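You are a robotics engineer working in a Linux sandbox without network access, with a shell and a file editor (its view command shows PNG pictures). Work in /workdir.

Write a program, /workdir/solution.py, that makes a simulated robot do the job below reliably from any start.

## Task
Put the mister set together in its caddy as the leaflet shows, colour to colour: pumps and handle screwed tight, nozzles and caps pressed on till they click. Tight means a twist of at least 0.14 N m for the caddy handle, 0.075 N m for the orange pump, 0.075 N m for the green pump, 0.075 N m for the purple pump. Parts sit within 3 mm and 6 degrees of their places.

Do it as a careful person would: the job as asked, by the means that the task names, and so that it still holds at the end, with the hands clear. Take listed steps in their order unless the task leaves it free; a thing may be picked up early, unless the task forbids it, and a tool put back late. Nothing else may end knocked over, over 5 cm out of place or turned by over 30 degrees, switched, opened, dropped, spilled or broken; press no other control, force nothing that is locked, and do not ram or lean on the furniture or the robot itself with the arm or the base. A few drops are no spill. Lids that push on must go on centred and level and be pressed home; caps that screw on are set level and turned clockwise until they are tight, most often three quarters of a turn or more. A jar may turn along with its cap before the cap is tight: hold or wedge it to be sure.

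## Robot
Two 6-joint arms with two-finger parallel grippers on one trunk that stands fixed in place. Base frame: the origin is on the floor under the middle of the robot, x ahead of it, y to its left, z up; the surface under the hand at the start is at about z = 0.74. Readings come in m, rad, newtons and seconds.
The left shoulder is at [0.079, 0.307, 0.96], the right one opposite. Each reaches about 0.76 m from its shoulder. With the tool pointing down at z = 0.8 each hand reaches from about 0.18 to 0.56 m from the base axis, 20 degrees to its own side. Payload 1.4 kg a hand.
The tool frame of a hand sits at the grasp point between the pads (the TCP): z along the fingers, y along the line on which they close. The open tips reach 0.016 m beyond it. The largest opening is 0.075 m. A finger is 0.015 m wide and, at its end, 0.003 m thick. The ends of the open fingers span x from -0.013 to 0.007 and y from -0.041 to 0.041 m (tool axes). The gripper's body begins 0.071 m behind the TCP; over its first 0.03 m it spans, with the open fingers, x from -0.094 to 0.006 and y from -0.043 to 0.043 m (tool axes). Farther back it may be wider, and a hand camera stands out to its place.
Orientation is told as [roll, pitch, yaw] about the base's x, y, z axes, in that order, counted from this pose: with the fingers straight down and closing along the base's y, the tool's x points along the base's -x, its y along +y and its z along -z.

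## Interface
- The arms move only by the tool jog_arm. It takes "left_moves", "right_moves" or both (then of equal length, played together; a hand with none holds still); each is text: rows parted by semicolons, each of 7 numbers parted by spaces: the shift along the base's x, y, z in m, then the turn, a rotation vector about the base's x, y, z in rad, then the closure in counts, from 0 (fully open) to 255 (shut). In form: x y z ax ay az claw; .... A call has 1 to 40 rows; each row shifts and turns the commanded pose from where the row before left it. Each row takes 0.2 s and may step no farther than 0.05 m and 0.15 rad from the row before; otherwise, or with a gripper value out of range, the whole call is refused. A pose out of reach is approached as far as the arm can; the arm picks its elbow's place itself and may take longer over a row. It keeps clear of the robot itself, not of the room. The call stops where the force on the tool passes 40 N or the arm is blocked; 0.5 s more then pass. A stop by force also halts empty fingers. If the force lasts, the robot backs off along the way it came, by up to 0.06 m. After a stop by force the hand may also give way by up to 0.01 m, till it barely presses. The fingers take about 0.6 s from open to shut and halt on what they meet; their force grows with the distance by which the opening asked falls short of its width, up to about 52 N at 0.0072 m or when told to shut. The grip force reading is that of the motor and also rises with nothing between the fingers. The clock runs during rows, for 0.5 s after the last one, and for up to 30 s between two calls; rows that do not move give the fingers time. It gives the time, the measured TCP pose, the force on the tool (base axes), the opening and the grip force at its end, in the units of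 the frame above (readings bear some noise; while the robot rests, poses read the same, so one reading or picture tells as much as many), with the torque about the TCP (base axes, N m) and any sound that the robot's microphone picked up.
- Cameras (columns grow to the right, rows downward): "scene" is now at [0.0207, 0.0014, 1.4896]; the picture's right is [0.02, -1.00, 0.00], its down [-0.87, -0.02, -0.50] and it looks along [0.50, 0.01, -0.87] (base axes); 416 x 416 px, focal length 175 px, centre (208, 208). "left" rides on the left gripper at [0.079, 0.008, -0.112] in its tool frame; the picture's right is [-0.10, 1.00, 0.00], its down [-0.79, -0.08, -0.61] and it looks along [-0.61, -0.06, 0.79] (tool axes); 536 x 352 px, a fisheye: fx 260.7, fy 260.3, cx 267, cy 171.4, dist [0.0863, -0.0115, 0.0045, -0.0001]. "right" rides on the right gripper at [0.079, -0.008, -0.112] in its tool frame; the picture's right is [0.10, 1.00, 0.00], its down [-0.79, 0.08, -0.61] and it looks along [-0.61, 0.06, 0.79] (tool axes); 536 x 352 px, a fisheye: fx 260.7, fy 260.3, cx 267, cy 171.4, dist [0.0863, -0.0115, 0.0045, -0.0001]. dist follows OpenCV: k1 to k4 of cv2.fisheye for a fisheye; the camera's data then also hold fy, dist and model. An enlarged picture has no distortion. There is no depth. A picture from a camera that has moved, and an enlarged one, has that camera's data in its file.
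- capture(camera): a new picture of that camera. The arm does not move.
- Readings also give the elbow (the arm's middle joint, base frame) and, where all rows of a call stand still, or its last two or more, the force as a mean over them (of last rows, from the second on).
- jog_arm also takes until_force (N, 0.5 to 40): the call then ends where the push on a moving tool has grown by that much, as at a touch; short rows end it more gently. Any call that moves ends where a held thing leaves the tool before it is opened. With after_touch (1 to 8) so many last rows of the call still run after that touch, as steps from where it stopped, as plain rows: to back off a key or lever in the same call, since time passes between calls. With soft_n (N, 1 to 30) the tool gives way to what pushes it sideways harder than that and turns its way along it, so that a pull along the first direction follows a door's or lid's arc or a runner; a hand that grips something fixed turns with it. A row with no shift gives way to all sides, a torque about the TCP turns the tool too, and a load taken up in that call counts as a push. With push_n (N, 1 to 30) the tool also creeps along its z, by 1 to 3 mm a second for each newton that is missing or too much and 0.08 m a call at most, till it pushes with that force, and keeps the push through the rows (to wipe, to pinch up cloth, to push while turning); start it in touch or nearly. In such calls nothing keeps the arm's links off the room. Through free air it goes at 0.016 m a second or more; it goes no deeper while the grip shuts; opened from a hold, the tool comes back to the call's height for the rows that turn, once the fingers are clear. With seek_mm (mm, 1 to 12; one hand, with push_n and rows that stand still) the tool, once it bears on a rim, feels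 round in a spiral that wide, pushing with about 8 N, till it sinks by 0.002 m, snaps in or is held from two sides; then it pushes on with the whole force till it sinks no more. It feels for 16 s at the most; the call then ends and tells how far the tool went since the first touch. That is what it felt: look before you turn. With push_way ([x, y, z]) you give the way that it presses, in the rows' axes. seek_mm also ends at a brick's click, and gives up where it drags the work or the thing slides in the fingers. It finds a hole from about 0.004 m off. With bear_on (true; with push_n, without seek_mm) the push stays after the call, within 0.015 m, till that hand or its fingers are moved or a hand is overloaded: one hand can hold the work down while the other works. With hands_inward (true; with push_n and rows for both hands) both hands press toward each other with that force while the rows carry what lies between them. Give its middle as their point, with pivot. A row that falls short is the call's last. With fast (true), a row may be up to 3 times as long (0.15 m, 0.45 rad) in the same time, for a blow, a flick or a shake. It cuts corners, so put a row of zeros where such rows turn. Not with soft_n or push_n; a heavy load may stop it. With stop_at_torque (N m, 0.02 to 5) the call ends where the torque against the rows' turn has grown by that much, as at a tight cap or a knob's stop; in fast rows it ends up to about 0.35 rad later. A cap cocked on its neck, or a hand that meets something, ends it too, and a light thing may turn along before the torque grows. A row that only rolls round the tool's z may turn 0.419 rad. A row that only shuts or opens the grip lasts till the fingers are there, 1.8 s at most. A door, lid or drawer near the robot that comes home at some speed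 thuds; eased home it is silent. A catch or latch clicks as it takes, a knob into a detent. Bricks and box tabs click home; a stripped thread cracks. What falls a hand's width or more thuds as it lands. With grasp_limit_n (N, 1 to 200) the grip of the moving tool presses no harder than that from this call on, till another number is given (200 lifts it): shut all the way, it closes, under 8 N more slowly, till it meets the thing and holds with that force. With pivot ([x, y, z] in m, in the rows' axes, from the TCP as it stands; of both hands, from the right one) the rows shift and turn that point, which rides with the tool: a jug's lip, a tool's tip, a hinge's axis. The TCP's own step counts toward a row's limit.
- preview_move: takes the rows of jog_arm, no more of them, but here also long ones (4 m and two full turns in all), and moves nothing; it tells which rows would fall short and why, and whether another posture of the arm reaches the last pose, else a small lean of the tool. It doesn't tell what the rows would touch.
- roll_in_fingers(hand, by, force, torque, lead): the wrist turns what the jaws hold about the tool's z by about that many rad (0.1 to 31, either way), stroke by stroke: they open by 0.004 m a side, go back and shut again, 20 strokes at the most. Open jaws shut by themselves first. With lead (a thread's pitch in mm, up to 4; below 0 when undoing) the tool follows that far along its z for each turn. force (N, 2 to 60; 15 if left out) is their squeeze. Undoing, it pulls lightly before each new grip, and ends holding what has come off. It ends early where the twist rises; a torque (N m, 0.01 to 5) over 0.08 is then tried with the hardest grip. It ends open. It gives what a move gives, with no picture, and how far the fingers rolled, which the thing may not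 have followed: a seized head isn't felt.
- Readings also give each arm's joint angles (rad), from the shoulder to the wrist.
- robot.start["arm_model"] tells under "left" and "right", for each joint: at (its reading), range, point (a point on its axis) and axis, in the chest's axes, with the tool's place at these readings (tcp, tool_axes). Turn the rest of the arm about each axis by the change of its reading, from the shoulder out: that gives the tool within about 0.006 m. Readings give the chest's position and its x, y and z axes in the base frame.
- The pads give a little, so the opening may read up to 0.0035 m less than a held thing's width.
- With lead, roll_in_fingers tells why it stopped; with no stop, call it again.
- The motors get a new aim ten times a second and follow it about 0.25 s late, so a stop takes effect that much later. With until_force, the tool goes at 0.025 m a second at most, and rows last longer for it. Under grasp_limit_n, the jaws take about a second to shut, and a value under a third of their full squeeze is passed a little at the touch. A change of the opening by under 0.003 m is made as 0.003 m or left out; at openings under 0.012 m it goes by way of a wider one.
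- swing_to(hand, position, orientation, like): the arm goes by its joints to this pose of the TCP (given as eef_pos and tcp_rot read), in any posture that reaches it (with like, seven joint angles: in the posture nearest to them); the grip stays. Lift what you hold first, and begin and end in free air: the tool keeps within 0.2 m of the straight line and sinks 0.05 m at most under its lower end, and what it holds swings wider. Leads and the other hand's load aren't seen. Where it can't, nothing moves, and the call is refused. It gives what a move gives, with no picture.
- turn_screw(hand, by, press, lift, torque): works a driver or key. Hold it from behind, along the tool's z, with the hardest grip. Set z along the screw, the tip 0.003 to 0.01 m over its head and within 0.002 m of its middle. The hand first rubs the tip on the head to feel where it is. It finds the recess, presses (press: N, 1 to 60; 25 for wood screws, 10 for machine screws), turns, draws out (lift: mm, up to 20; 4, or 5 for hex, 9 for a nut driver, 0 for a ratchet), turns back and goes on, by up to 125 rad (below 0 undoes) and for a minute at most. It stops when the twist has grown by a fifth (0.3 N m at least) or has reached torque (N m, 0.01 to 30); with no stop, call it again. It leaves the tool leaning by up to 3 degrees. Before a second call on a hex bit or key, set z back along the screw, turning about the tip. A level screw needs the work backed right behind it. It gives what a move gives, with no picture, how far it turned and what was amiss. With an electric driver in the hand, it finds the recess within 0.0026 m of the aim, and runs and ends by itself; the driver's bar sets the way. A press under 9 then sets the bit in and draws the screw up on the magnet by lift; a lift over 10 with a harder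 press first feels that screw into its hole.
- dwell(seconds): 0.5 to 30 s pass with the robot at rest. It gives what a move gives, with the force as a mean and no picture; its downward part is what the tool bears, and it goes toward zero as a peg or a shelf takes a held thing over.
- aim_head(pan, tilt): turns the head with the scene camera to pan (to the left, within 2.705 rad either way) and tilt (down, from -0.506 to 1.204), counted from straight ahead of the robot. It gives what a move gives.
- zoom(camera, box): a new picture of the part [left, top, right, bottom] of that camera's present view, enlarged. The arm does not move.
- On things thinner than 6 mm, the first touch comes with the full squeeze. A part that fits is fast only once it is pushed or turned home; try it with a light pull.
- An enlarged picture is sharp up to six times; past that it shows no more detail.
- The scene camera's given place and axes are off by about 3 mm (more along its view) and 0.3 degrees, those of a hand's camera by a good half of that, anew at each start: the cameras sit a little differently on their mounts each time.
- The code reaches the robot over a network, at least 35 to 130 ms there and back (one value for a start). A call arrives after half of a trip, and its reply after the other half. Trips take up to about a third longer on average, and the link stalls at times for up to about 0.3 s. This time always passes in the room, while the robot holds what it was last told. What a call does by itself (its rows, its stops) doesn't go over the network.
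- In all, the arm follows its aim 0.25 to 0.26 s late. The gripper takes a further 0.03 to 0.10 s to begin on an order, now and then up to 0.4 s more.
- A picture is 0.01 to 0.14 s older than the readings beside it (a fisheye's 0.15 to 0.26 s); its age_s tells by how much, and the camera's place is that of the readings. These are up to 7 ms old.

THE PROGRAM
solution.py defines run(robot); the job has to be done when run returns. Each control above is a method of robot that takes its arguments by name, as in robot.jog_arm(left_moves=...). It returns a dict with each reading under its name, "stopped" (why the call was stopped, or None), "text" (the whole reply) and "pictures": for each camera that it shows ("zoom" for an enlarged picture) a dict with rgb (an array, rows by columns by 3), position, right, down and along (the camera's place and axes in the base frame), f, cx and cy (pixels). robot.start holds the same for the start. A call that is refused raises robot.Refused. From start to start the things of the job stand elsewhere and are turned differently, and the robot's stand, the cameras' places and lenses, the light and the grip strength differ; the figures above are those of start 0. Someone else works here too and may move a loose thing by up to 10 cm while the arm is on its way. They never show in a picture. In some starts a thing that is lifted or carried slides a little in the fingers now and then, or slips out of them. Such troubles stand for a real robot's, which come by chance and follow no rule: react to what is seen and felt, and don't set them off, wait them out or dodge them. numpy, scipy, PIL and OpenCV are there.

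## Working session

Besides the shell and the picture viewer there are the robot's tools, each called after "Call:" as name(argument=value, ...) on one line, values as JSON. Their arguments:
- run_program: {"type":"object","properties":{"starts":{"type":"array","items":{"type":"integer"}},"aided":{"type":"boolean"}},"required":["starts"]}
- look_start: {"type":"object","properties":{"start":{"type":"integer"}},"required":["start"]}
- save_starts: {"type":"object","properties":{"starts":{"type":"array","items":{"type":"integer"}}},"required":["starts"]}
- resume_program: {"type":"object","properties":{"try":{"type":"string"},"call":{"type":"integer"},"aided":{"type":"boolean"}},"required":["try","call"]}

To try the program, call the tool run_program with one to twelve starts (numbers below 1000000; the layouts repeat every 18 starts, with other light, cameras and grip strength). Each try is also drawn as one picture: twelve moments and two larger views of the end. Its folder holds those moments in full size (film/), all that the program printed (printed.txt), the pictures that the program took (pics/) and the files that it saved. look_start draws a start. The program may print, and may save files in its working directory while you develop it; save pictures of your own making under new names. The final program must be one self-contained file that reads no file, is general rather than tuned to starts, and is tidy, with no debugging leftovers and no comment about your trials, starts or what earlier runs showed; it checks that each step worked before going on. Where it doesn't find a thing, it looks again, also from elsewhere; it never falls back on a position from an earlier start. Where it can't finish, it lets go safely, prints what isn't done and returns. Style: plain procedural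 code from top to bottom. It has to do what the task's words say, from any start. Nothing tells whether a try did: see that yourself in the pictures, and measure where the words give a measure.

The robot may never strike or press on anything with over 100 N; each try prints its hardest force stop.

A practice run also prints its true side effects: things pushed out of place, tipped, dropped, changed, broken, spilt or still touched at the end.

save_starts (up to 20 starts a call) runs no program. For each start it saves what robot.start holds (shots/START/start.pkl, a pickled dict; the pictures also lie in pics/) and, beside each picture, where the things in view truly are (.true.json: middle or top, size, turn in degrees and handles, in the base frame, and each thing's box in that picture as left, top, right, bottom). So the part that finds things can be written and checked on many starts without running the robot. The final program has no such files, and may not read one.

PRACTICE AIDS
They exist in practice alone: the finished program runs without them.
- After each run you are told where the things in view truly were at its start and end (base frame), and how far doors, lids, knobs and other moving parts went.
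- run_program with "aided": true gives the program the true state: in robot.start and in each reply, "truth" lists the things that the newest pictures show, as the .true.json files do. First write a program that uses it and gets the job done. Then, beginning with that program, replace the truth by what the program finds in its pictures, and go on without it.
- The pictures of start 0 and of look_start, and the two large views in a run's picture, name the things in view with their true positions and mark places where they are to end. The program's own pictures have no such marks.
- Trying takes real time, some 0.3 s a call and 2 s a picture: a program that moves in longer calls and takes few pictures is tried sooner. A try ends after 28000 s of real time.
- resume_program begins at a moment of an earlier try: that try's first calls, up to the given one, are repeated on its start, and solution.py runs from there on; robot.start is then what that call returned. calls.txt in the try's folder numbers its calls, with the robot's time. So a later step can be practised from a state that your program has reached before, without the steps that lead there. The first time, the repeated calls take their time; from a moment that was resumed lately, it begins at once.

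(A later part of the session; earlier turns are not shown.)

```bash
cd /workdir && cat src/p8_handling.py
```

```text
# ---------------------------------------------------------------- choosing grasps

# For each kind: the height at which the pads take it, its width there and the squeeze (N).
GRIPS = {'bottle': (47 * MM, 36 * MM, 30), 'funnel': (37 * MM, 36 * MM, 20), 'pump': (66 * MM, 27 * MM, 30),
         'nozzle': (11 * MM, 14.4 * MM, 30), 'cap': (19 * MM, 27 * MM, 30), 'handle': (131 * MM, 27.6 * MM, 50)}
# Other heights, widths and rolls of the hand for a part that is hard to get at, to be put down in a better place.
SPARE_GRIPS = {'pump': [(10 * MM, 3 * MM, 0), (24 * MM, 3 * MM, 0)], 'handle': [(65 * MM, 8 * MM, 0)], 'bottle': [(20 * MM, 36 * MM, 0)],
               **{kind: [(None, GRIPS[kind][1], roll) for roll in (-0.27, 0.27)] for kind in ('nozzle', 'cap')}}
# Ways to grasp: how much wider than the part the jaws open, how far out it sits in them, and what that way costs.
GRASPS = ((20 * MM, 10 * MM, 0), (10 * MM, 10 * MM, 2), (10 * MM, 13 * MM, 4))
PADS = np.array([-4, 0, 10]) * MM
STAND_OFF = 50 * MM
# By how much (rad) a part may have swung in the fingers: if it was taken standing and has met nothing since, and else.
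FIRM_SWING, LOOSE_SWING = 0.006, 0.025
REGRASP_COST, AWKWARD, HOPELESS = 10, 30, 300


def hold_for(kind, lean, out=PADS[2], height=None, roll=0.0):
    """A part's pose in the tool's frame, with its axis crossing the pads and the fingers leaning against it."""
    if height is None:
        upside_down = abs(lean) > 1.7 and kind in ('cap', 'nozzle')
        height = SHAPES[kind]['height'] - GRIPS[kind][0] if upside_down else GRIPS[kind][0]
    return shift([PADS[0], 0, out]) @ turn(UP * roll) @ inverse(tool_pose(UP * height, 0, lean))


def holds_for(kind, step, out=PADS[2], height=None, span=None, roll=0.0):
    """The holds, by their leans in steps of degrees, in which the hand meets a part with its pads alone."""
    balls = hand_balls((span or GRIPS[kind][1]) + 5 * MM + abs(roll) * 10 * MM)
    holds = {lean: hold_for(kind, np.radians(lean), out, height, roll) for lean in np.arange(-180, 180, step)}
    return {lean: hold for lean, hold in holds.items() if (distance_to(new_thing(kind, hold), balls[:, :3]) > balls[:, 3]).all()}


def squared(hold):
    """The same hold on a round part, with the part's y axis turned as near to the tool's as it goes."""
    return hold @ turn(UP * np.arctan2(-hold[1, 0], hold[1, 1]))


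def spins_of(pose, count):
    """Equal poses of a round part, evenly turned about its axis. If it lies, the first has its y axis level."""
    first = heading(pose[2, :2]) if is_lying(pose) else 0.0
    return np.array([pose @ turn(UP * (first + 2 * np.pi * k / count)) for k in range(count)])


def in_field(hand, points):
    """Which points in the tool's frame lie in the field of the hand's camera."""
    seen = apply(inverse(arms[hand]['mount']), points)
    return np.abs(np.arctan2(seen[..., 1], seen[..., 2])) < 0.6


def sight_angle(hand, hold):
    """How far from end on, in degrees, the hand's camera sees a held part."""
    angle = np.degrees(angle_between(arms[hand]['mount'][:3, 3] - hold[:3, 3], hold[:3, 2]))
    return min(angle, 180 - angle)


def shows_in(hand, kind, hold, width):
    """Whether the hand's camera sees enough of a part in a hold to measure it."""
    if SHAPES[kind]['height'] > 50 * MM and sight_angle(hand, hold) < 15:
        return False
    points = apply(hold, np.vstack([ring(UP * z, SHAPES[kind]['radius'], 1)[0] for z in np.linspace(*SHAPES[kind]['coloured'], 3)]))
    return np.mean(in_field(hand, points) & ~behind_fingers(arms[hand]['mount'][:3, 3], points, width)) > 0.3


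def strain_of(hand, tools, width, skip, rise=None, watched=(0, 0, 30 * MM)):
    """How awkward it is to come to each of these tool poses; infinite where it cannot be done.

    The tool comes along its fingers, or straight down from a rise. On the way its camera should see the watched point.
    """
    cost, balls = np.full(len(tools), np.inf), hand_balls(width)
    index = np.flatnonzero((tools[:, 2, 2] < -0.3) & (link_angles(arms[hand], tools)[1] > -0.1))
    index = index[(tools[index, 2, :3] @ balls[:, :3].T - balls[:, 3]).min(1) + tools[index, 2, 3] > world['table'] + 0.5 * MM]
    if len(index):
        ways = np.array([tools[index]] * 3)
        ways[..., :3, 3] += np.array([0, 0.4, 1])[:, None, None] * (-STAND_OFF * tools[index, :3, 2] if rise is None else UP * rise)
        q, room = motor_angles(hand, ways)
        usable = room.min(0) > 0.03
        index, q, room, near = index[usable], q[:, usable], room.min(0)[usable], ways[1, usable]
    if len(index):
        gap = clearance(hand, q.reshape(-1, 6), balls, skip, -10 * MM, 12 * MM).reshape(3, -1).min(0)
        sight = np.linspace(watched, arms[hand]['mount'][:3, 3], 16)[1:]
        sight = sight @ near[:, :3, :3].transpose(0, 2, 1) + near[:, None, :3, 3]
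        blind = np.any([distance_to(thing, sight).min(1) < 2 * MM for thing in others_than(*skip)], axis=0)
        blind = blind + 3 * (not in_field(hand, watched))
        cost[index] = np.where(gap > 0.5 * MM, 3 * blind + ((12 * MM - gap) / (4 * MM)) ** 2
                               + (np.maximum(0.2 - room, 0) / 0.08) ** 2 + (np.maximum(1.25 - q[..., 2].min(0), 0) / 0.2) ** 2
                               + (1 + tools[index, 2, 2]) / 0.17 + 8 * np.abs(tools[index, 2, 1]) + 0.3 * q[0, :, 5] ** 2, np.inf)
    return cost


def around(name):
    """The names of a part and of what it is fitted on, which do not count as being in the hand's way."""
    return [name] + [other for other in stack_under(name) if PARTS[other][0] != 'bottle' or PARTS[name][0] == 'pump']


def grasps_of(name, thorough):
    """The ways to take a part, the easiest first."""
    thing = things[name]
    kind = thing['kind']
    spins = spins_of(thing['pose'], 72 if thorough else 30)
    grips = [(None, GRIPS[kind][1], 0)] + SPARE_GRIPS.get(kind, []) * (thorough and thing['state'] == 'loose')
    found = {}
    for (height, span, roll), (extra, out, price) in itertools.product(grips, GRASPS):
        holds = holds_for(kind, 2.5 if thorough else 10, out, height, span, roll)
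        tools = spins @ inverse(np.array(list(holds.values())))[:, None]
        for hand in HANDS:
            costs = price + strain_of(hand, tools.reshape(-1, 4, 4), span + extra, around(name)).reshape(len(holds), -1)
            for lean, row, cost in zip(holds, tools, costs):
                key = (hand, height, roll, lean // 5)
                least = cost.min() + (6 * (not shows_in(hand, kind, holds[lean], span)) if np.isfinite(cost.min()) else 0)
                if least < found.get(key, {'cost': np.inf})['cost']:
                    found[key] = dict(cost=least, hand=hand, hold=holds[lean], tool=row[np.argmin(cost)], span=span, opening=span + extra)
    return sorted(found.values(), key=lambda grasp: grasp['cost'])


def best_spin(hand, name, hold, count=30):
    """The easiest way to bring a part down on its seat in this hold: the cost, and the part's pose."""
    kind = things[name]['kind']
    askew = abs(apply(inverse(hold), PADS)[2] - GRIPS[kind][0]) > 20 * MM or abs(hold[1, 2]) > 0.12
    if things[name].get('aside') or askew or sight_angle(hand, hold) < 17:
        return np.inf, None
    poses = spins_of(place_of(name), count)
    cost = 1.5 * strain_of(hand, poses @ inverse(hold), GRIPS[kind][1] + 8 * MM, around(name), FITS[kind]['rise'],
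                           apply(hold, lip_of(name)))
    return cost.min() + (max(35 - sight_angle(hand, hold), 0) / 5) ** 2, poses[np.argmin(cost)]


def bare_spots(name):
    """Points on the table that are well apart, and far from everything but one part."""
    spots = table_grid(0.02)
    spots = spots[outside_field(spots) < -0.01]
    room = np.min([distance_to(other, spots + UP * 0.01) - 0.03 * (other['kind'] == 'caddy') for other in others_than(name)], axis=0)
    chosen = []
    for spot in spots[np.argsort(-room)][:np.sum(room > 0.03)]:
        if len(chosen) < 30 and all(length(spot - other) > 0.055 for other in chosen):
            chosen.append(spot)
    return chosen


def free_among(name, poses):
    """Those of some poses of a part in which it is clear of everything else."""
    balls = load_balls(things[name]['kind'], np.eye(4))[:, :3]
    points = np.array([apply(pose, balls) for pose in poses]).reshape(-1, len(balls), 3)
    free = np.min([distance_to(other, points).min(1) for other in others_than(name)], axis=0) > 0.012
    return [pose for pose, clear in zip(poses, free) if clear]


def resting_places(name):
    """Poses in which a part can be put down on bare table, as groups of equal spins."""
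    kind = things[name]['kind']
    poses = [at_rest(kind, spot, yaw, tilt) for spot in bare_spots(name) for tilt in SHAPES[kind]['tilts'][:1 + world['upset']]
             for yaw in (np.arange(0, 6.28, 0.42) if np.sin(tilt) > 0.5 else [0])]
    return [spins_of(pose, 2 if is_lying(pose) else 20) for pose in free_among(name, poses)]


def toppling_places(hand, name):
    """Poses in which a held part is as low over bare table as the hand can bring it, though it will not stay so."""
    balls, poses = balls_now(hand), []
    for spot, yaw, lean in itertools.product(bare_spots(name), (-0.8, 0, 0.8), (-0.3, 0, 0.3, 0.6)):
        tool = tool_pose(spot, azimuth_from(hand, spot) + yaw, lean)
        lowest = (apply(tool, balls[:, :3])[:, 2] - balls[:, 3]).min()
        poses.append(shift(UP * (world['table'] + 2 * MM - lowest)) @ tool @ arms[hand]['hold'])
    return [pose[None] for pose in free_among(name, poses)]


def resting_strain(hand, name, places, hold):
    """For each resting place, the strain of its easiest spin in this hold, and that spin."""
    width = GRIPS[things[name]['kind']][1] + GRASPS[0][0]
    cost = strain_of(hand, np.concatenate(places) @ inverse(hold), width, [name], STAND_OFF)
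    groups = np.split(cost, np.cumsum([len(place) for place in places])[:-1])
    return np.array([group.min() for group in groups]), [place[np.argmin(group)] for place, group in zip(places, groups)]


def stops_for(name):
    """The places where a part may be put down on its way, and the cost of getting it from each to its seat."""
    places = resting_places(name)
    if not places:
        return None
    holds = list(itertools.product(HANDS, holds_for(things[name]['kind'], 10).values()))
    strain = np.array([resting_strain(hand, name, places, hold)[0] for hand, hold in holds])
    holding = direct = np.array([0.0 if things[name].get('aside') else best_spin(hand, name, hold)[0] for hand, hold in holds])
    for _ in range(3):
        resting = (strain + holding[:, None]).min(0) + REGRASP_COST
        holding = np.minimum(direct, (strain + resting).min(1))
    return places, np.minimum(resting, HOPELESS)


def way_on(hand, name, hold, stops):
    """The easiest way on for a part in a hold: the cost, the part's next pose, and whether that is on its seat."""
    way = (*best_spin(hand, name, hold, 60), True)
    if stops:
        strain, poses = resting_strain(hand, name, stops[0], hold)
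        k = np.argmin(strain + stops[1])
        way = min(way, (strain[k] + stops[1][k], poses[k], False), key=lambda option: option[0])
    return way


def plan_pick(name):
    """The grasp with which a part gets to its seat most easily, if need be by way of resting places."""
    least, best, stops = HOPELESS, None, None
    for thorough in (False, True):
        grasps = grasps_of(name, thorough) if least > AWKWARD else []
        for detour in (False, True):
            for option in grasps:
                if option['cost'] + detour * (REGRASP_COST + 5) < least:
                    stops = stops or detour and stops_for(name)
                    cost = option['cost'] + way_on(option['hand'], name, option['hold'], detour and stops)[0]
                    if cost < least:
                        least, best = cost, option
    if best is None:
        raise Cramped('neither hand can get the %s to its place' % name, place_of(name)[:3, 3] if grasps else middle_of(things[name]))
    say(' plan', name, best['hand'], 'lean %.0f' % np.degrees(np.arctan2(best['hold'][0, 2], -best['hold'][2, 2])), 'span %.0f roll %.2f' % (best['span'] * 1000, best['hold'][1, 2]),
        'open %.0f' % (best['opening'] * 1000), 'grasp %.1f total %.1f' % (best['cost'], least))
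    return best


def plan_put(hand, name):
    """The pose to which to take a held part, and whether that is on its seat or at a resting place."""
    way = way_on(hand, name, arms[hand]['hold'], None)
    if way[0] > REGRASP_COST + 5:
        way = way_on(hand, name, arms[hand]['hold'], stops_for(name))
    if not np.isfinite(way[0]) and toppling_places(hand, name):
        way = way_on(hand, name, arms[hand]['hold'], (toppling_places(hand, name), 0.0))
        world['upset'] = True
    if not np.isfinite(way[0]):
        raise Trouble('the %s cannot be set down as it is held' % name)
    say(' put: cost %.1f' % way[0], 'seat' if way[2] else way[1][:3, 3] * 1000, way[1][:3, 2])
    return way[1:]


# ---------------------------------------------------------------- picking and putting down

def look_at(hand, name, reach):
    return look(hand, middle_of(things[name]), things[name]['extent'] + reach)


def holder():
    return next((hand for hand in HANDS if arms[hand]['load']), None)


def still_held(hand):
    return not arms[hand]['lost'] and shut_on(hand, arms[hand]['span'])


def refit_load(hand, view):
    """Fit the held part's pose in the fingers to a picture, searching wider if it has slid or swung.

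    Tells whether the picture bears that pose out.
    """
    arm = arms[hand]
    if not still_held(hand):
        raise Trouble('the %s has slipped out' % arm['load'])
    thing, tool = things[arm['load']], tool_now(hand)
    if not shows_in(hand, thing['kind'], arm['hold'], arm['width']):
        return True
    pieces, roll = [(thing['kind'], np.eye(4))], 0.015 + 0.7 * abs(arm['hold'][1, 2]) * (abs(arm['hold'][1, 2]) > 0.08)
    frame = shift(apply(tool, PADS)) @ swing(level(heading(tool[:, 1])), tool[:3, 1]) @ turn(UP * (heading(tool[:, 1]) - np.pi / 2))
    pose, share, _ = fit(view, pieces, thing['pose'], frame, [0.7 * MM, 1 * MM, 1.5 * MM, roll, arm['swing'], roll], 3 * MM)
    for angle, slide in itertools.product((0, -0.2, 0.2, -0.45, 0.45, -0.8, 0.8, -1.2, 1.2), (0, -10 * MM)):
        if share < 0.7:
            start = frame @ shift(UP * slide) @ turn([0, angle, 0]) @ inverse(frame) @ thing['pose']
            wide, wide_share, _ = fit(view, pieces, start, frame, [1.5 * MM, 1 * MM, 6 * MM, roll, 0.15, roll], 8 * MM)
            if wide_share > max(share + 0.1, 0.6):
                pose, share, arm['swing'] = wide, wide_share, LOOSE_SWING
    if share > 0.45:
        arm['hold'] = squared(inverse(tool) @ pose)
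        thing['pose'] = tool @ arm['hold']
    return share > 0.45


def check_load(hand, view):
    if not refit_load(hand, view):
        raise Trouble('the %s is not in the hand as it should be' % arms[hand]['load'])


def hover_at(name):
    """Bring a hand in front of a part and look at the part again. Gives the grasp, or nothing if it will no longer do."""
    if is_lying(things[name]['pose']) and not things[name].get('seen closely'):
        look_closely(name)
    plan, thing = plan_pick(name), things[name]
    hand, before = plan['hand'], thing['pose']
    take_turn(hand)
    open_to(hand, FULL_OPENING if plan['opening'] > 45 * MM else plan['opening'] + 15 * MM)
    travel(hand, motor_angles(hand, plan['tool'] @ shift(-UP * STAND_OFF))[0])
    open_to(hand, plan['opening'])
    if thing['state'] == 'started':
        inspect(hand, name, [height_over_place(name)])
    elif not refit_resting(look_at(hand, name, 25 * MM), name) and not thing.get('seen closely'):
        return look_closely(name)
    tool = moved_to(before, thing['pose']) @ inverse(before) @ plan['tool']
    near = length(six_of(inverse(plan['tool']) @ tool) * [1, 1, 1, 0.05, 0.05, 0.05]) < 15 * MM
    if near and np.isfinite(strain_of(hand, tool[None], plan['opening'] - 3 * MM, around(name))[0]):
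        return dict(plan, tool=tool)
    return None


def grasp(name):
    """Take hold of a part. Gives the hand that holds it."""
    plan = hover_at(name) or hover_at(name) or hover_at(name)
    if not plan:
        raise Trouble('the %s keeps moving' % name)
    hand, thing = plan['hand'], things[name]
    trim = np.zeros(3)
    for back, pace in ((25 * MM, 0.5), (0, 0.3), (0, 0.3)):
        goal = plan['tool'] @ shift(-UP * back)
        glide(hand, shift(trim) @ goal, pace)
        miss = (tool_now(hand) - goal)[:3, 3]
        say('   reach miss', miss * 1000)
        if length(miss) > 4.5 * MM:
            trim = np.clip(trim - 0.8 * miss, -10 * MM, 10 * MM)
        elif not back:
            break
    squeeze(hand, GRIPS[thing['kind']][2], plan['span'])
    hold = inverse(tool_now(hand)) @ thing['pose']
    off_centre = apply(hold, apply(inverse(plan['hold']), PADS) * UP)[1]
    standing = thing['state'] == 'loose' and thing['kind'] != 'funnel' and not is_lying(thing['pose'])
    arms[hand].update(load=name, hold=squared(shift([0, -off_centre, 0]) @ hold), span=plan['span'], lost=False, snapped=False,
                      swing=FIRM_SWING if standing else LOOSE_SWING, touch=tool_now(hand) if thing['state'] == 'started' else None)
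    thing['state'] = 'held'
    if not still_held(hand):
        raise Trouble('the fingers have missed the %s' % name)
    return hand


def pick(name):
    hand = grasp(name)
    lift(hand, 40 * MM)
    check_load(hand, look_at(hand, name, 5 * MM))
    return hand


def lift(hand, height):
    """Raise the tool, or as much of that as the arm can; first draw it out from under what is over its load."""
    tool = tool_now(hand)
    balls, skip = balls_now(hand), around(arms[hand]['load']) if arms[hand]['load'] else ()
    ways = [[unit(UP - back * tool[:3, 2]) * height * share] for share in (1, 0.6) for back in (0, 0.6, 3)]
    ways += [[UP * 8 * MM, level(yaw) * out, UP * height] for out in (0.025, 0.05) for yaw in np.arange(0, 6.28, 0.524)]
    best = (-np.inf, None)
    for steps in ways:
        corners = [tool] + [shift(offset) @ tool for offset in np.cumsum(steps, 0)]
        path, room = (np.concatenate(column) for column in zip(*(line(hand, a, b) for a, b in zip(corners, corners[1:]))))
        gap = min(clearance(hand, path, balls, skip, -10 * MM)[1:].min(), 3 * MM) + min(room.min(), 0) - (len(steps) - 1) * MM
        best = max(best, (gap, path), key=lambda way: way[0])
    follow(hand, best[1], 0.4)
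    rest(hand)


def let_go(hand, state):
    """Ease off whatever the hand presses with, and open it."""
    arm = arms[hand]
    follow(hand, [arm['q']], learn=False)
    things[arm['load']]['state'], arm['load'], arm['touch'] = state, None, None
    open_to(hand, arm['width'] + 10 * MM)


def back_off(hand):
    """Draw the open fingers back from a part, by the way that is clearest."""
    tool = tool_now(hand)
    paths = [line(hand, tool, shift(unit(up * UP - tool[:3, 2]) * 45 * MM) @ tool) for up in (1, 0, 10)]
    balls = balls_now(hand)
    gaps = [min(clearance(hand, path, balls, (), -10 * MM).min(), 2 * MM) + min(room.min(), 0) for path, room in paths]
    follow(hand, paths[np.argmax(gaps)][0], 0.5)
    rest(hand)


def put_down(hand, name, pose):
    """Set a held part down on the table; from a little higher if it does not show how it sits in the fingers."""
    arm = arms[hand]
    travel(hand, motor_angles(hand, shift(UP * STAND_OFF) @ pose @ inverse(arm['hold']))[0], pace=0.7)
    rest(hand)
    unseen = not refit_load(hand, look_at(hand, name, 5 * MM))
    tool = shift(UP * 12 * MM * unseen) @ moved_to(things[name]['pose'], pose) @ inverse(arm['hold'])
    lead = lead_down(hand, tool)
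    plunge(hand, shift(UP * 10 * MM) @ tool, STAND_OFF - 10 * MM, lead)
    miss = tool_now(hand)[2, 3] - tool[2, 3] - 10 * MM
    plunge(hand, shift(-UP * (miss + 2 * MM)) @ tool, 21 * MM, lead)
    things[name].update({'out of sight': False, 'seen closely': True, 'aside': False})
    let_go(hand, 'loose')
    things[name]['pose'] = shift((things[name]['pose'] - pose)[:3, 3] * [1, 1, 0]) @ pose
    back_off(hand)
    refit_resting(look_at(hand, name, 25 * MM), name)


def move_aside(name):
    """Put a part down where it is easy to get at and in nothing's way."""
    things[name].update(aside=True, moved=True)
    hand = holder() or pick(name)
    put_down(hand, name, plan_put(hand, name)[0])
```

```bash
cd /workdir && cat src/p2_motion.py src/p3_shapes.py
```

```text
# ---------------------------------------------------------------- readings and motion

STIFFNESS = np.array([80.0, 80.0, 80.0, 10.5, 10.0, 10.0])         # N m per rad of each joint's servo
FRICTION_BAND = np.array([3.5, 11.0, 9.5, 6.0, 5.0, 6.0]) / 1000   # rad by which a moving joint trails its command
PLAY = 0.003
FULL_OPENING = 0.075


def read_pose(reading, hand):
    pose = shift(reading[hand + '_eef_pos'])
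    pose[:3, :3] = Rotation.from_euler('xyz', reading[hand + '_tcp_rot']).as_matrix()
    return pose @ FINGERS_DOWN


def take_reading(reading):
    """Keep a reply: the motor angles, sharpened by the tool's pose, and the side on which each joint's play lies."""
    world['reading'] = reading
    for hand, arm in arms.items():
        q = np.array(reading[hand + '_joint angles'])[JOINTS]
        (pose, points, axes), seen = chain(arm, q), read_pose(reading, hand)
        weight = np.array([10.0, 10.0, 10.0, 2.0, 2.0, 2.0])
        gap = np.r_[seen[:3, 3] - pose[:3, 3], rotation_vector(seen @ inverse(pose))] * weight
        slope = jacobian(points, axes, pose[:3, 3]) * weight
        q = q + np.linalg.solve(slope @ slope.T + np.eye(6), slope @ gap)
        arm['slack'] = np.clip(arm['slack'] + (q - arm.get('q', q)) / PLAY, -1, 1)
        arm['q'] = q
        arm['width'] = reading[hand + '_gripper_width']
        if arm['load']:
            things[arm['load']]['pose'] = tool_now(hand) @ arm['hold']
            arm['lost'] |= 'left the tool' in reading['text']
            arm['snapped'] |= 'snap' in reading['text'] or 'click' in reading['text']
    return reading


def relax(hand):
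    """Set the command to where the arm is, after a move that ended early."""
    arm = arms[hand]
    arm['aim'] = np.clip(arm['q'], arm['range'][:, 0] + 0.02, arm['range'][:, 1] - 0.02)
    pose = arm['command'] = chain(arm, arm['aim'])[0]
    angles = Rotation.from_matrix((pose @ FINGERS_DOWN)[:3, :3]).as_euler('xyz')
    take_reading(world['robot'].swing_to(hand=hand, position=pose[:3, 3].tolist(), orientation=angles.tolist(),
                                         like=np.insert(arm['aim'], 2, 0.0).tolist()))


def send(hand, aims, **options):
    """Command a list of motor angles, a row for each, splitting steps that would be too long."""
    arm = arms[hand]
    points = [arm['aim']]
    for aim in np.clip(aims, arm['range'][:, 0] + 0.012, arm['range'][:, 1] - 0.012):
        ends = chain(arm, np.array([points[-1], aim]))[0]
        size = max(length(ends[1, :3, 3] - ends[0, :3, 3]) / 0.044, length(rotation_vector(ends[1] @ inverse(ends[0]))) / 0.135,
                   np.abs(aim - points[-1]).max() / 0.2)
        points.extend(np.linspace(points[-1], aim, int(size) + 2)[1:])
    rows = []
    for pose in chain(arm, np.array(points[1:]))[0]:
        # The robot rounds its rows, so each row makes up for what the last one left over.
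        move = np.round(pose[:3, 3] - arm['command'][:3, 3], 4)
        spin = np.round(rotation_vector(pose @ inverse(arm['command'])), 4)
        arm['command'] = shift(move) @ about(arm['command'][:3, 3], turn(spin)) @ arm['command']
        rows.append('%.4f %.4f %.4f %.4f %.4f %.4f %d' % (*move, *spin, arm['claw']))
    for first in range(0, len(rows), 40):
        reading = take_reading(world['robot'].jog_arm(**{hand + '_moves': ';'.join(rows[first:first + 40])}, **options))
        if reading['stopped'] or hand + ' hand out of reach' in reading['text']:
            relax(hand)
            raise Stopped('the %s arm stopped: %s' % (hand, reading['stopped'] or 'out of reach'), reading)
    arm['aim'] = np.array(points[-1])
    return reading


def follow(hand, path, pace=1.0, learn=True, extra=0.0):
    """Move smoothly through motor angles, leading each joint by its friction. Pace 1 is about 0.17 m a second."""
    arm = arms[hand]
    corners = np.vstack([arm['q'], path])
    fine = np.vstack([np.linspace(a, b, 8, endpoint=False) for a, b in zip(corners, corners[1:])] + [corners[-1]])
    poses = chain(arm, fine)[0]
    cost = np.maximum(length(np.diff(poses[:, :3, 3], axis=0)) / 0.036,
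                      length(rotation_vector(poses[1:] @ inverse(poses[:-1]))) / 0.115) / pace
    run_length = np.r_[0, np.cumsum(cost + 1e-9)]
    count = int(np.ceil(run_length[-1]))
    speeds = np.ones(1) if count < 2 else np.r_[0.5, np.ones(count - 1), 0.5, 0.2]
    marks = np.cumsum(speeds) / speeds.sum() * run_length[-1]
    points = np.array([np.interp(marks, run_length, fine[:, j]) for j in range(6)]).T
    way = np.clip(np.diff(np.vstack([arm['q'], points]), axis=0) / (0.001 * speeds[:, None]), -1, 1)
    before = arm['q']
    reading = send(hand, points + arm['band'] * way - arm['bias'] + extra)
    if learn:
        miss = np.clip(arm['q'] - points[-1], -0.02, 0.02) * (np.abs(arm['q'] - before) > 0.01) * (np.abs(way[-1]) == 1)
        arm['bias'] = arm['bias'] + 0.25 * miss
        arm['band'] = np.clip(arm['band'] - 0.1 * miss * way[-1], 0.4 * FRICTION_BAND, 2.5 * FRICTION_BAND)
    return reading


def line(hand, start, goal):
    """Motor angles along the straight line between two poses."""
    count = int(max(length(goal[:3, 3] - start[:3, 3]) / 0.012, length(rotation_vector(goal @ inverse(start))) / 0.08)) + 1
    return motor_angles(hand, np.array([between(start, goal, (k + 1) / count) for k in range(count)]))


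def glide(hand, goal, pace=0.5, **options):
    """Move the tool along a straight line to a pose."""
    path, room = line(hand, tool_now(hand), goal)
    if room[-1] < -0.035:
        raise Trouble('a pose is out of reach of the %s arm' % hand)
    return follow(hand, path, pace, **options)


def rest(hand, rows=1, **options):
    return send(hand, [arms[hand]['aim']] * rows, **options)


def open_to(hand, width):
    arms[hand]['claw'] = int(np.clip(round(255 * (1 - width / FULL_OPENING)), 0, 255))
    rest(hand, 2)


def shut_on(hand, span):
    """Whether the fingers stand as far apart as they would on something of this width."""
    return abs(arms[hand]['width'] + 1.5 * MM - span) < 4.5 * MM


def squeeze(hand, force, span=None):
    """Shut the fingers with a limited force. Tells whether they stop at the width that is expected."""
    arms[hand]['claw'] = 255
    rest(hand, 4, grasp_limit_n=force)
    if span and not shut_on(hand, span):
        say('   width %.1f' % (arms[hand]['width'] * 1000))
        rest(hand, 4)
        say('   width %.1f' % (arms[hand]['width'] * 1000))
    return not span or shut_on(hand, span)


def descent(hand, goal, drop):
    """Motor angles straight down to a pose, 3 mm apart."""
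    heights = np.linspace(drop, 0, int(round(drop / (3 * MM))) + 1)
    return motor_angles(hand, np.array([shift(UP * height) @ goal for height in heights]))[0]


def lead_down(hand, goal):
    """By how much the command must lead the joints against their friction on the way down to a pose."""
    path = descent(hand, goal, 12 * MM)
    return FRICTION_BAND * np.clip((path[-1] - path[0]) / 0.004, -1, 1) * [0, 1, 1, 1, 0, 0]


def plunge(hand, goal, drop, lead):
    """Rise above a pose and come straight down to it without a halt, so that no joint sticks."""
    path = descent(hand, goal, drop)
    return send(hand, [path[0] - lead, path[0] - lead, path[0] + lead / 2, *(path[1:] + lead)])


def bearing(hand, q, point, force):
    """By how much the command must lead the motor angles q for a point of the tool to bear down with a force."""
    torque = jacobian(*chain(arms[hand], q)[1:], apply(tool_at(hand, q), point))[:, :3] @ (-UP * force)
    return torque * (1 / STIFFNESS + arms[hand]['errors'][6:12])


def sink(hand, depth, point, force):
    """Go on straight down from where the command stands, then bear down with a force at a point of the tool."""
    arm = arms[hand]
    start = tool_now(hand)
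    depths = np.linspace(0, depth, int(abs(depth) / (2.5 * MM)) + 2)
    path = motor_angles(hand, np.array([shift(-UP * d) @ start for d in depths]))[0]
    aims = arm['aim'] + path[1:] - path[0]
    load = bearing(hand, path[-1], point, force)
    return send(hand, [*aims, *np.linspace(aims[-1], aims[-1] + load, int(force / 3) + 2)[1:]])


# ---------------------------------------------------------------- shapes

# Round parts, in mm: the profile as (height, radius), the rims that show as lines, the heights of the coloured
# stretch, and the tilts (degrees) at which the part can rest on the table, the usual one first.
SHAPES = {
    'bottle': dict(profile=[(0, 16.3), (1.7, 17.8), (63.5, 17.8), (68.4, 16.2), (72, 12), (72, 8.6), (81, 8.6), (83.7, 7.6)],
                   rims=[(83.7, 6.5)], coloured=(2, 68), tilts=(0, 90)),
    'cap': dict(profile=[(0, 13.45), (25.35, 13.45), (27.85, 12.55)], rims=[(0, 10.5)], coloured=(0, 28), tilts=(0, 90, 180)),
    'nozzle': dict(profile=[(0, 6.93), (12.85, 6.93), (13.45, 6.75)], rims=[], coloured=(0, 14), tilts=(0, 90, 180)),
    'pump': dict(profile=[(1, 1.5), (35.6, 1.5), (42.8, 3.9), (56, 3.9), (56, 13.45), (69.4, 13.45), (71, 13),
                          (71, 10.2), (78.4, 10.2), (78.4, 1.75), (86.9, 1.75)], rims=[], coloured=(56, 71), tilts=(90,)),
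    'funnel': dict(profile=[(0, 3), (2, 4), (10.3, 4), (30.9, 18), (41, 18)], rims=[(41, 17)], coloured=(20, 41), tilts=(64, 180)),
    'handle': dict(profile=[(0, 13), (1, 13), (7.9, 8.55), (13, 8.55), (13, 3.95), (116.9, 3.95), (116.9, 8.6), (122.5, 14),
                            (139.3, 14), (141.5, 12.8)], rims=[], coloured=(120, 141), tilts=(0, 89.5, 180)),
}
for _shape in SHAPES.values():
    _shape.update(profile=np.array(_shape['profile']) * MM, rims=np.array(_shape['rims']).reshape(-1, 2) * MM,
                  coloured=np.array(_shape['coloured']) * MM, tilts=np.radians(_shape['tilts']))
    _shape['height'], _shape['radius'] = _shape['profile'].max(0)

# Other things are sets of boxes, each with its middle and its half size.
BLOCKS = {kind: np.array(boxes).reshape(-1, 2, 3) * MM for kind, boxes in {
    'caddy': [(0, 0, 13, 76, 76, 13), (0, 0, 33, 3, 3, 7.5)],
    'rack': [(0, 0, 4, 40, 115, 4), (0, 0, 66, 23, 115, 4), (0, -109.5, 35, 23, 5.5, 27), (0, 109.5, 35, 23, 5.5, 27)],
    'leaflet': [(40, 0, 152, 40, 210, 152)]}.items()}
CADDY_HALF, CADDY_TOP = 76 * MM, 26 * MM
SOCKETS = {'orange': (39 * MM, 39 * MM), 'green': (39 * MM, -39 * MM), 'purple': (-39 * MM, -39 * MM)}
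FUNNEL_HOLE = (-39 * MM, 39 * MM)
RING_RADIUS, RING_TOP, HOLE_RADIUS = 25.4 * MM, CADDY_TOP + 0.6 * MM, 4.9 * MM
DISC_RADIUS, DISC_TOP = 14 * MM, CADDY_TOP + 2.4 * MM
RACK_PLATE, RACK_HOLES, FUNNEL_IN_RACK = 8 * MM, np.array([-78, -26, 26, 78]) * MM, 53 * MM
LEAFLET_LEAN = 0.5
LEAFLET_COLUMNS, LEAFLET_ROWS = np.array([-201, -67, 67, 201]) * MM, np.array([0, 96, 185, 273]) * MM
CORNERS = np.array(list(itertools.product((-1, 1), repeat=3)))

FINGER_TIP = 16 * MM
# A finger's section at heights above the grasp point: its back and front along the tool's x, and its thickness.
FINGER = np.array([(-16, -12, 4, 3), (0, -26, 5, 5), (12, -38, 5, 7), (48, -85, 6, 20), (66, -90, 6, 26)]) * MM


def new_thing(kind, pose, colour=None, boxes=None):
    """A loose thing, with the middle and the radius of a ball that holds it."""
    boxes = BLOCKS.get(kind, boxes)
    if boxes is None:
        middle, extent = UP * SHAPES[kind]['height'] / 2, np.hypot(SHAPES[kind]['height'] / 2, SHAPES[kind]['radius'])
    else:
        low, high = (boxes[:, 0] - boxes[:, 1]).min(0), (boxes[:, 0] + boxes[:, 1]).max(0)
        middle, extent = (low + high) / 2, length(high - low) / 2
    return dict(kind=kind, pose=pose, colour=colour, boxes=boxes, middle=middle, extent=extent, state='loose')


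def middle_of(thing):
    return apply(thing['pose'], thing['middle'])


def coloured_axis(kind, pose, count=1):
    """Points along the axis of a part's coloured stretch."""
    return apply(pose, np.outer(np.linspace(*SHAPES[kind]['coloured'], 2 * count + 1)[1::2], UP))


def others_than(*names):
    return [thing for name, thing in things.items() if name not in names]


def distance_to(thing, points):
    """Roughly the distance from points to a thing; below zero inside it."""
    local = apply(inverse(thing['pose']), points)
    if thing['boxes'] is not None:
        out = np.abs(local[..., None, :] - thing['boxes'][:, 0]) - thing['boxes'][:, 1]
        return (length(np.maximum(out, 0)) + np.minimum(out.max(-1), 0)).min(-1)
    profile = SHAPES[thing['kind']]['profile']
    z, r = local[..., 2], length(local[..., :2])
    best = np.full(z.shape, np.inf)
    for (z0, r0), (z1, r1) in zip(profile, profile[1:]):
        if z1 > z0:
            across, along = r - np.interp(z, [z0, z1], [r0, r1]), np.maximum(z0 - z, z - z1)
            best = np.minimum(best, np.where(along > 0, np.hypot(np.maximum(across, 0), along), across))
    return best


def behind_fingers(eye, points, width):
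    """Which points the fingers hide, or nearly hide, from an eye; all in the tool's frame."""
    heights = np.arange(-FINGER_TIP - MM, 66 * MM, 1.5 * MM)
    share = (-heights - eye[2]) / np.maximum(points[:, 2:] - eye[2], 1e-6)
    x, y = (eye[i] + share * (points[:, i:i + 1] - eye[i]) for i in (0, 1))
    back, front, thick = (np.interp(heights, FINGER[:, 0], FINGER[:, i]) for i in (1, 2, 3))
    out = np.abs(y) - width / 2
    return ((share < 1) & (x > back - MM) & (x < front + MM) & (out > -0.8 * MM) & (out < thick + 2 * MM)).any(1)


def ring(centre, radius, spacing):
    """Points on a level circle, and its tangents."""
    angle = np.linspace(0, 2 * np.pi, max(12, int(2 * np.pi * radius / spacing)), endpoint=False)
    out = np.c_[np.cos(angle), np.sin(angle), 0 * angle]
    return centre + radius * out, np.cross(UP, out)


def stroke(a, b, spacing):
    """Points on a straight stretch, and its tangents."""
    count = max(1, int(length(b - a) / spacing))
    return a + (np.arange(count)[:, None] + 0.5) / count * (b - a), np.tile(unit(b - a), (count, 1))


def block_lines(kind, spacing):
    """The lines by which a block is known."""
    if kind == 'leaflet':
        lines = [stroke(np.array([0, y, 0.01]), np.array([0, y, LEAFLET_ROWS[-1]]), 3 * spacing) for y in LEAFLET_COLUMNS]
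        return lines + [stroke(np.array([0, -0.2, z]), np.array([0, 0.2, z]), 3 * spacing) for z in LEAFLET_ROWS]
    if kind == 'rack':
        edges = [(a, b) for a, b in itertools.combinations(CORNERS, 2) if (a != b).sum() == 1 and max(a[2], b[2]) > 0]
        lines = [stroke(middle + a * half, middle + b * half, 2 * spacing) for middle, half in BLOCKS[kind][:2] for a, b in edges]
        return lines + [ring([0, y, 70 * MM], 5 * MM, spacing) for y in RACK_HOLES]
    side = np.array([[CADDY_HALF, -0.8 * CADDY_HALF, CADDY_TOP], [CADDY_HALF, 0.8 * CADDY_HALF, CADDY_TOP]])
    lines = [stroke(*apply(turn(UP * quarter * np.pi / 2), side), 2 * spacing) for quarter in range(4)]
    lines += [ring([*place, RING_TOP], RING_RADIUS, spacing) for place in SOCKETS.values()]
    return lines + [ring([*FUNNEL_HOLE, CADDY_TOP], HOLE_RADIUS, spacing), ring(UP * DISC_TOP, DISC_RADIUS, spacing)]


def outline(kind, eye, spacing):
    """Points and tangents of the lines that a thing shows to an eye, all in the thing's own frame."""
    if kind in BLOCKS:
        return [np.vstack(column) for column in zip(*block_lines(kind, spacing))]
    profile = SHAPES[kind]['profile']
    lines = [ring(UP * z, r, spacing) for z, r in SHAPES[kind]['rims']]
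    closed = np.vstack([[0, 0], profile, [profile[-1, 0], 0]])
    for before, (z, r), after in zip(closed, closed[1:], closed[2:]):
        points, tangents = ring(UP * z, r, spacing)
        sight = eye - points
        facing = [(sight * (np.cross(tangents, UP) * dz - UP * dr)).sum(1) > 0 for dz, dr in ((z, r) - before, after - (z, r))]
        keep = facing[0] != facing[1]
        lines.append((points[keep], tangents[keep]))
    for (z0, r0), (z1, r1) in zip(profile, profile[1:]):
        if z1 - z0 > 1.5 * MM:
            cosine = (r0 + (r1 - r0) / (z1 - z0) * (eye[2] - z0)) / max(length(eye[:2]), 1e-6)
            for side in (-1, 1) if abs(cosine) < 1 else ():
                out = level(heading(eye) + side * np.arccos(cosine))
                lines.append(stroke(out * r0 + UP * z0, out * r1 + UP * z1, spacing))
    return [np.vstack(column) for column in zip(*lines)]
```

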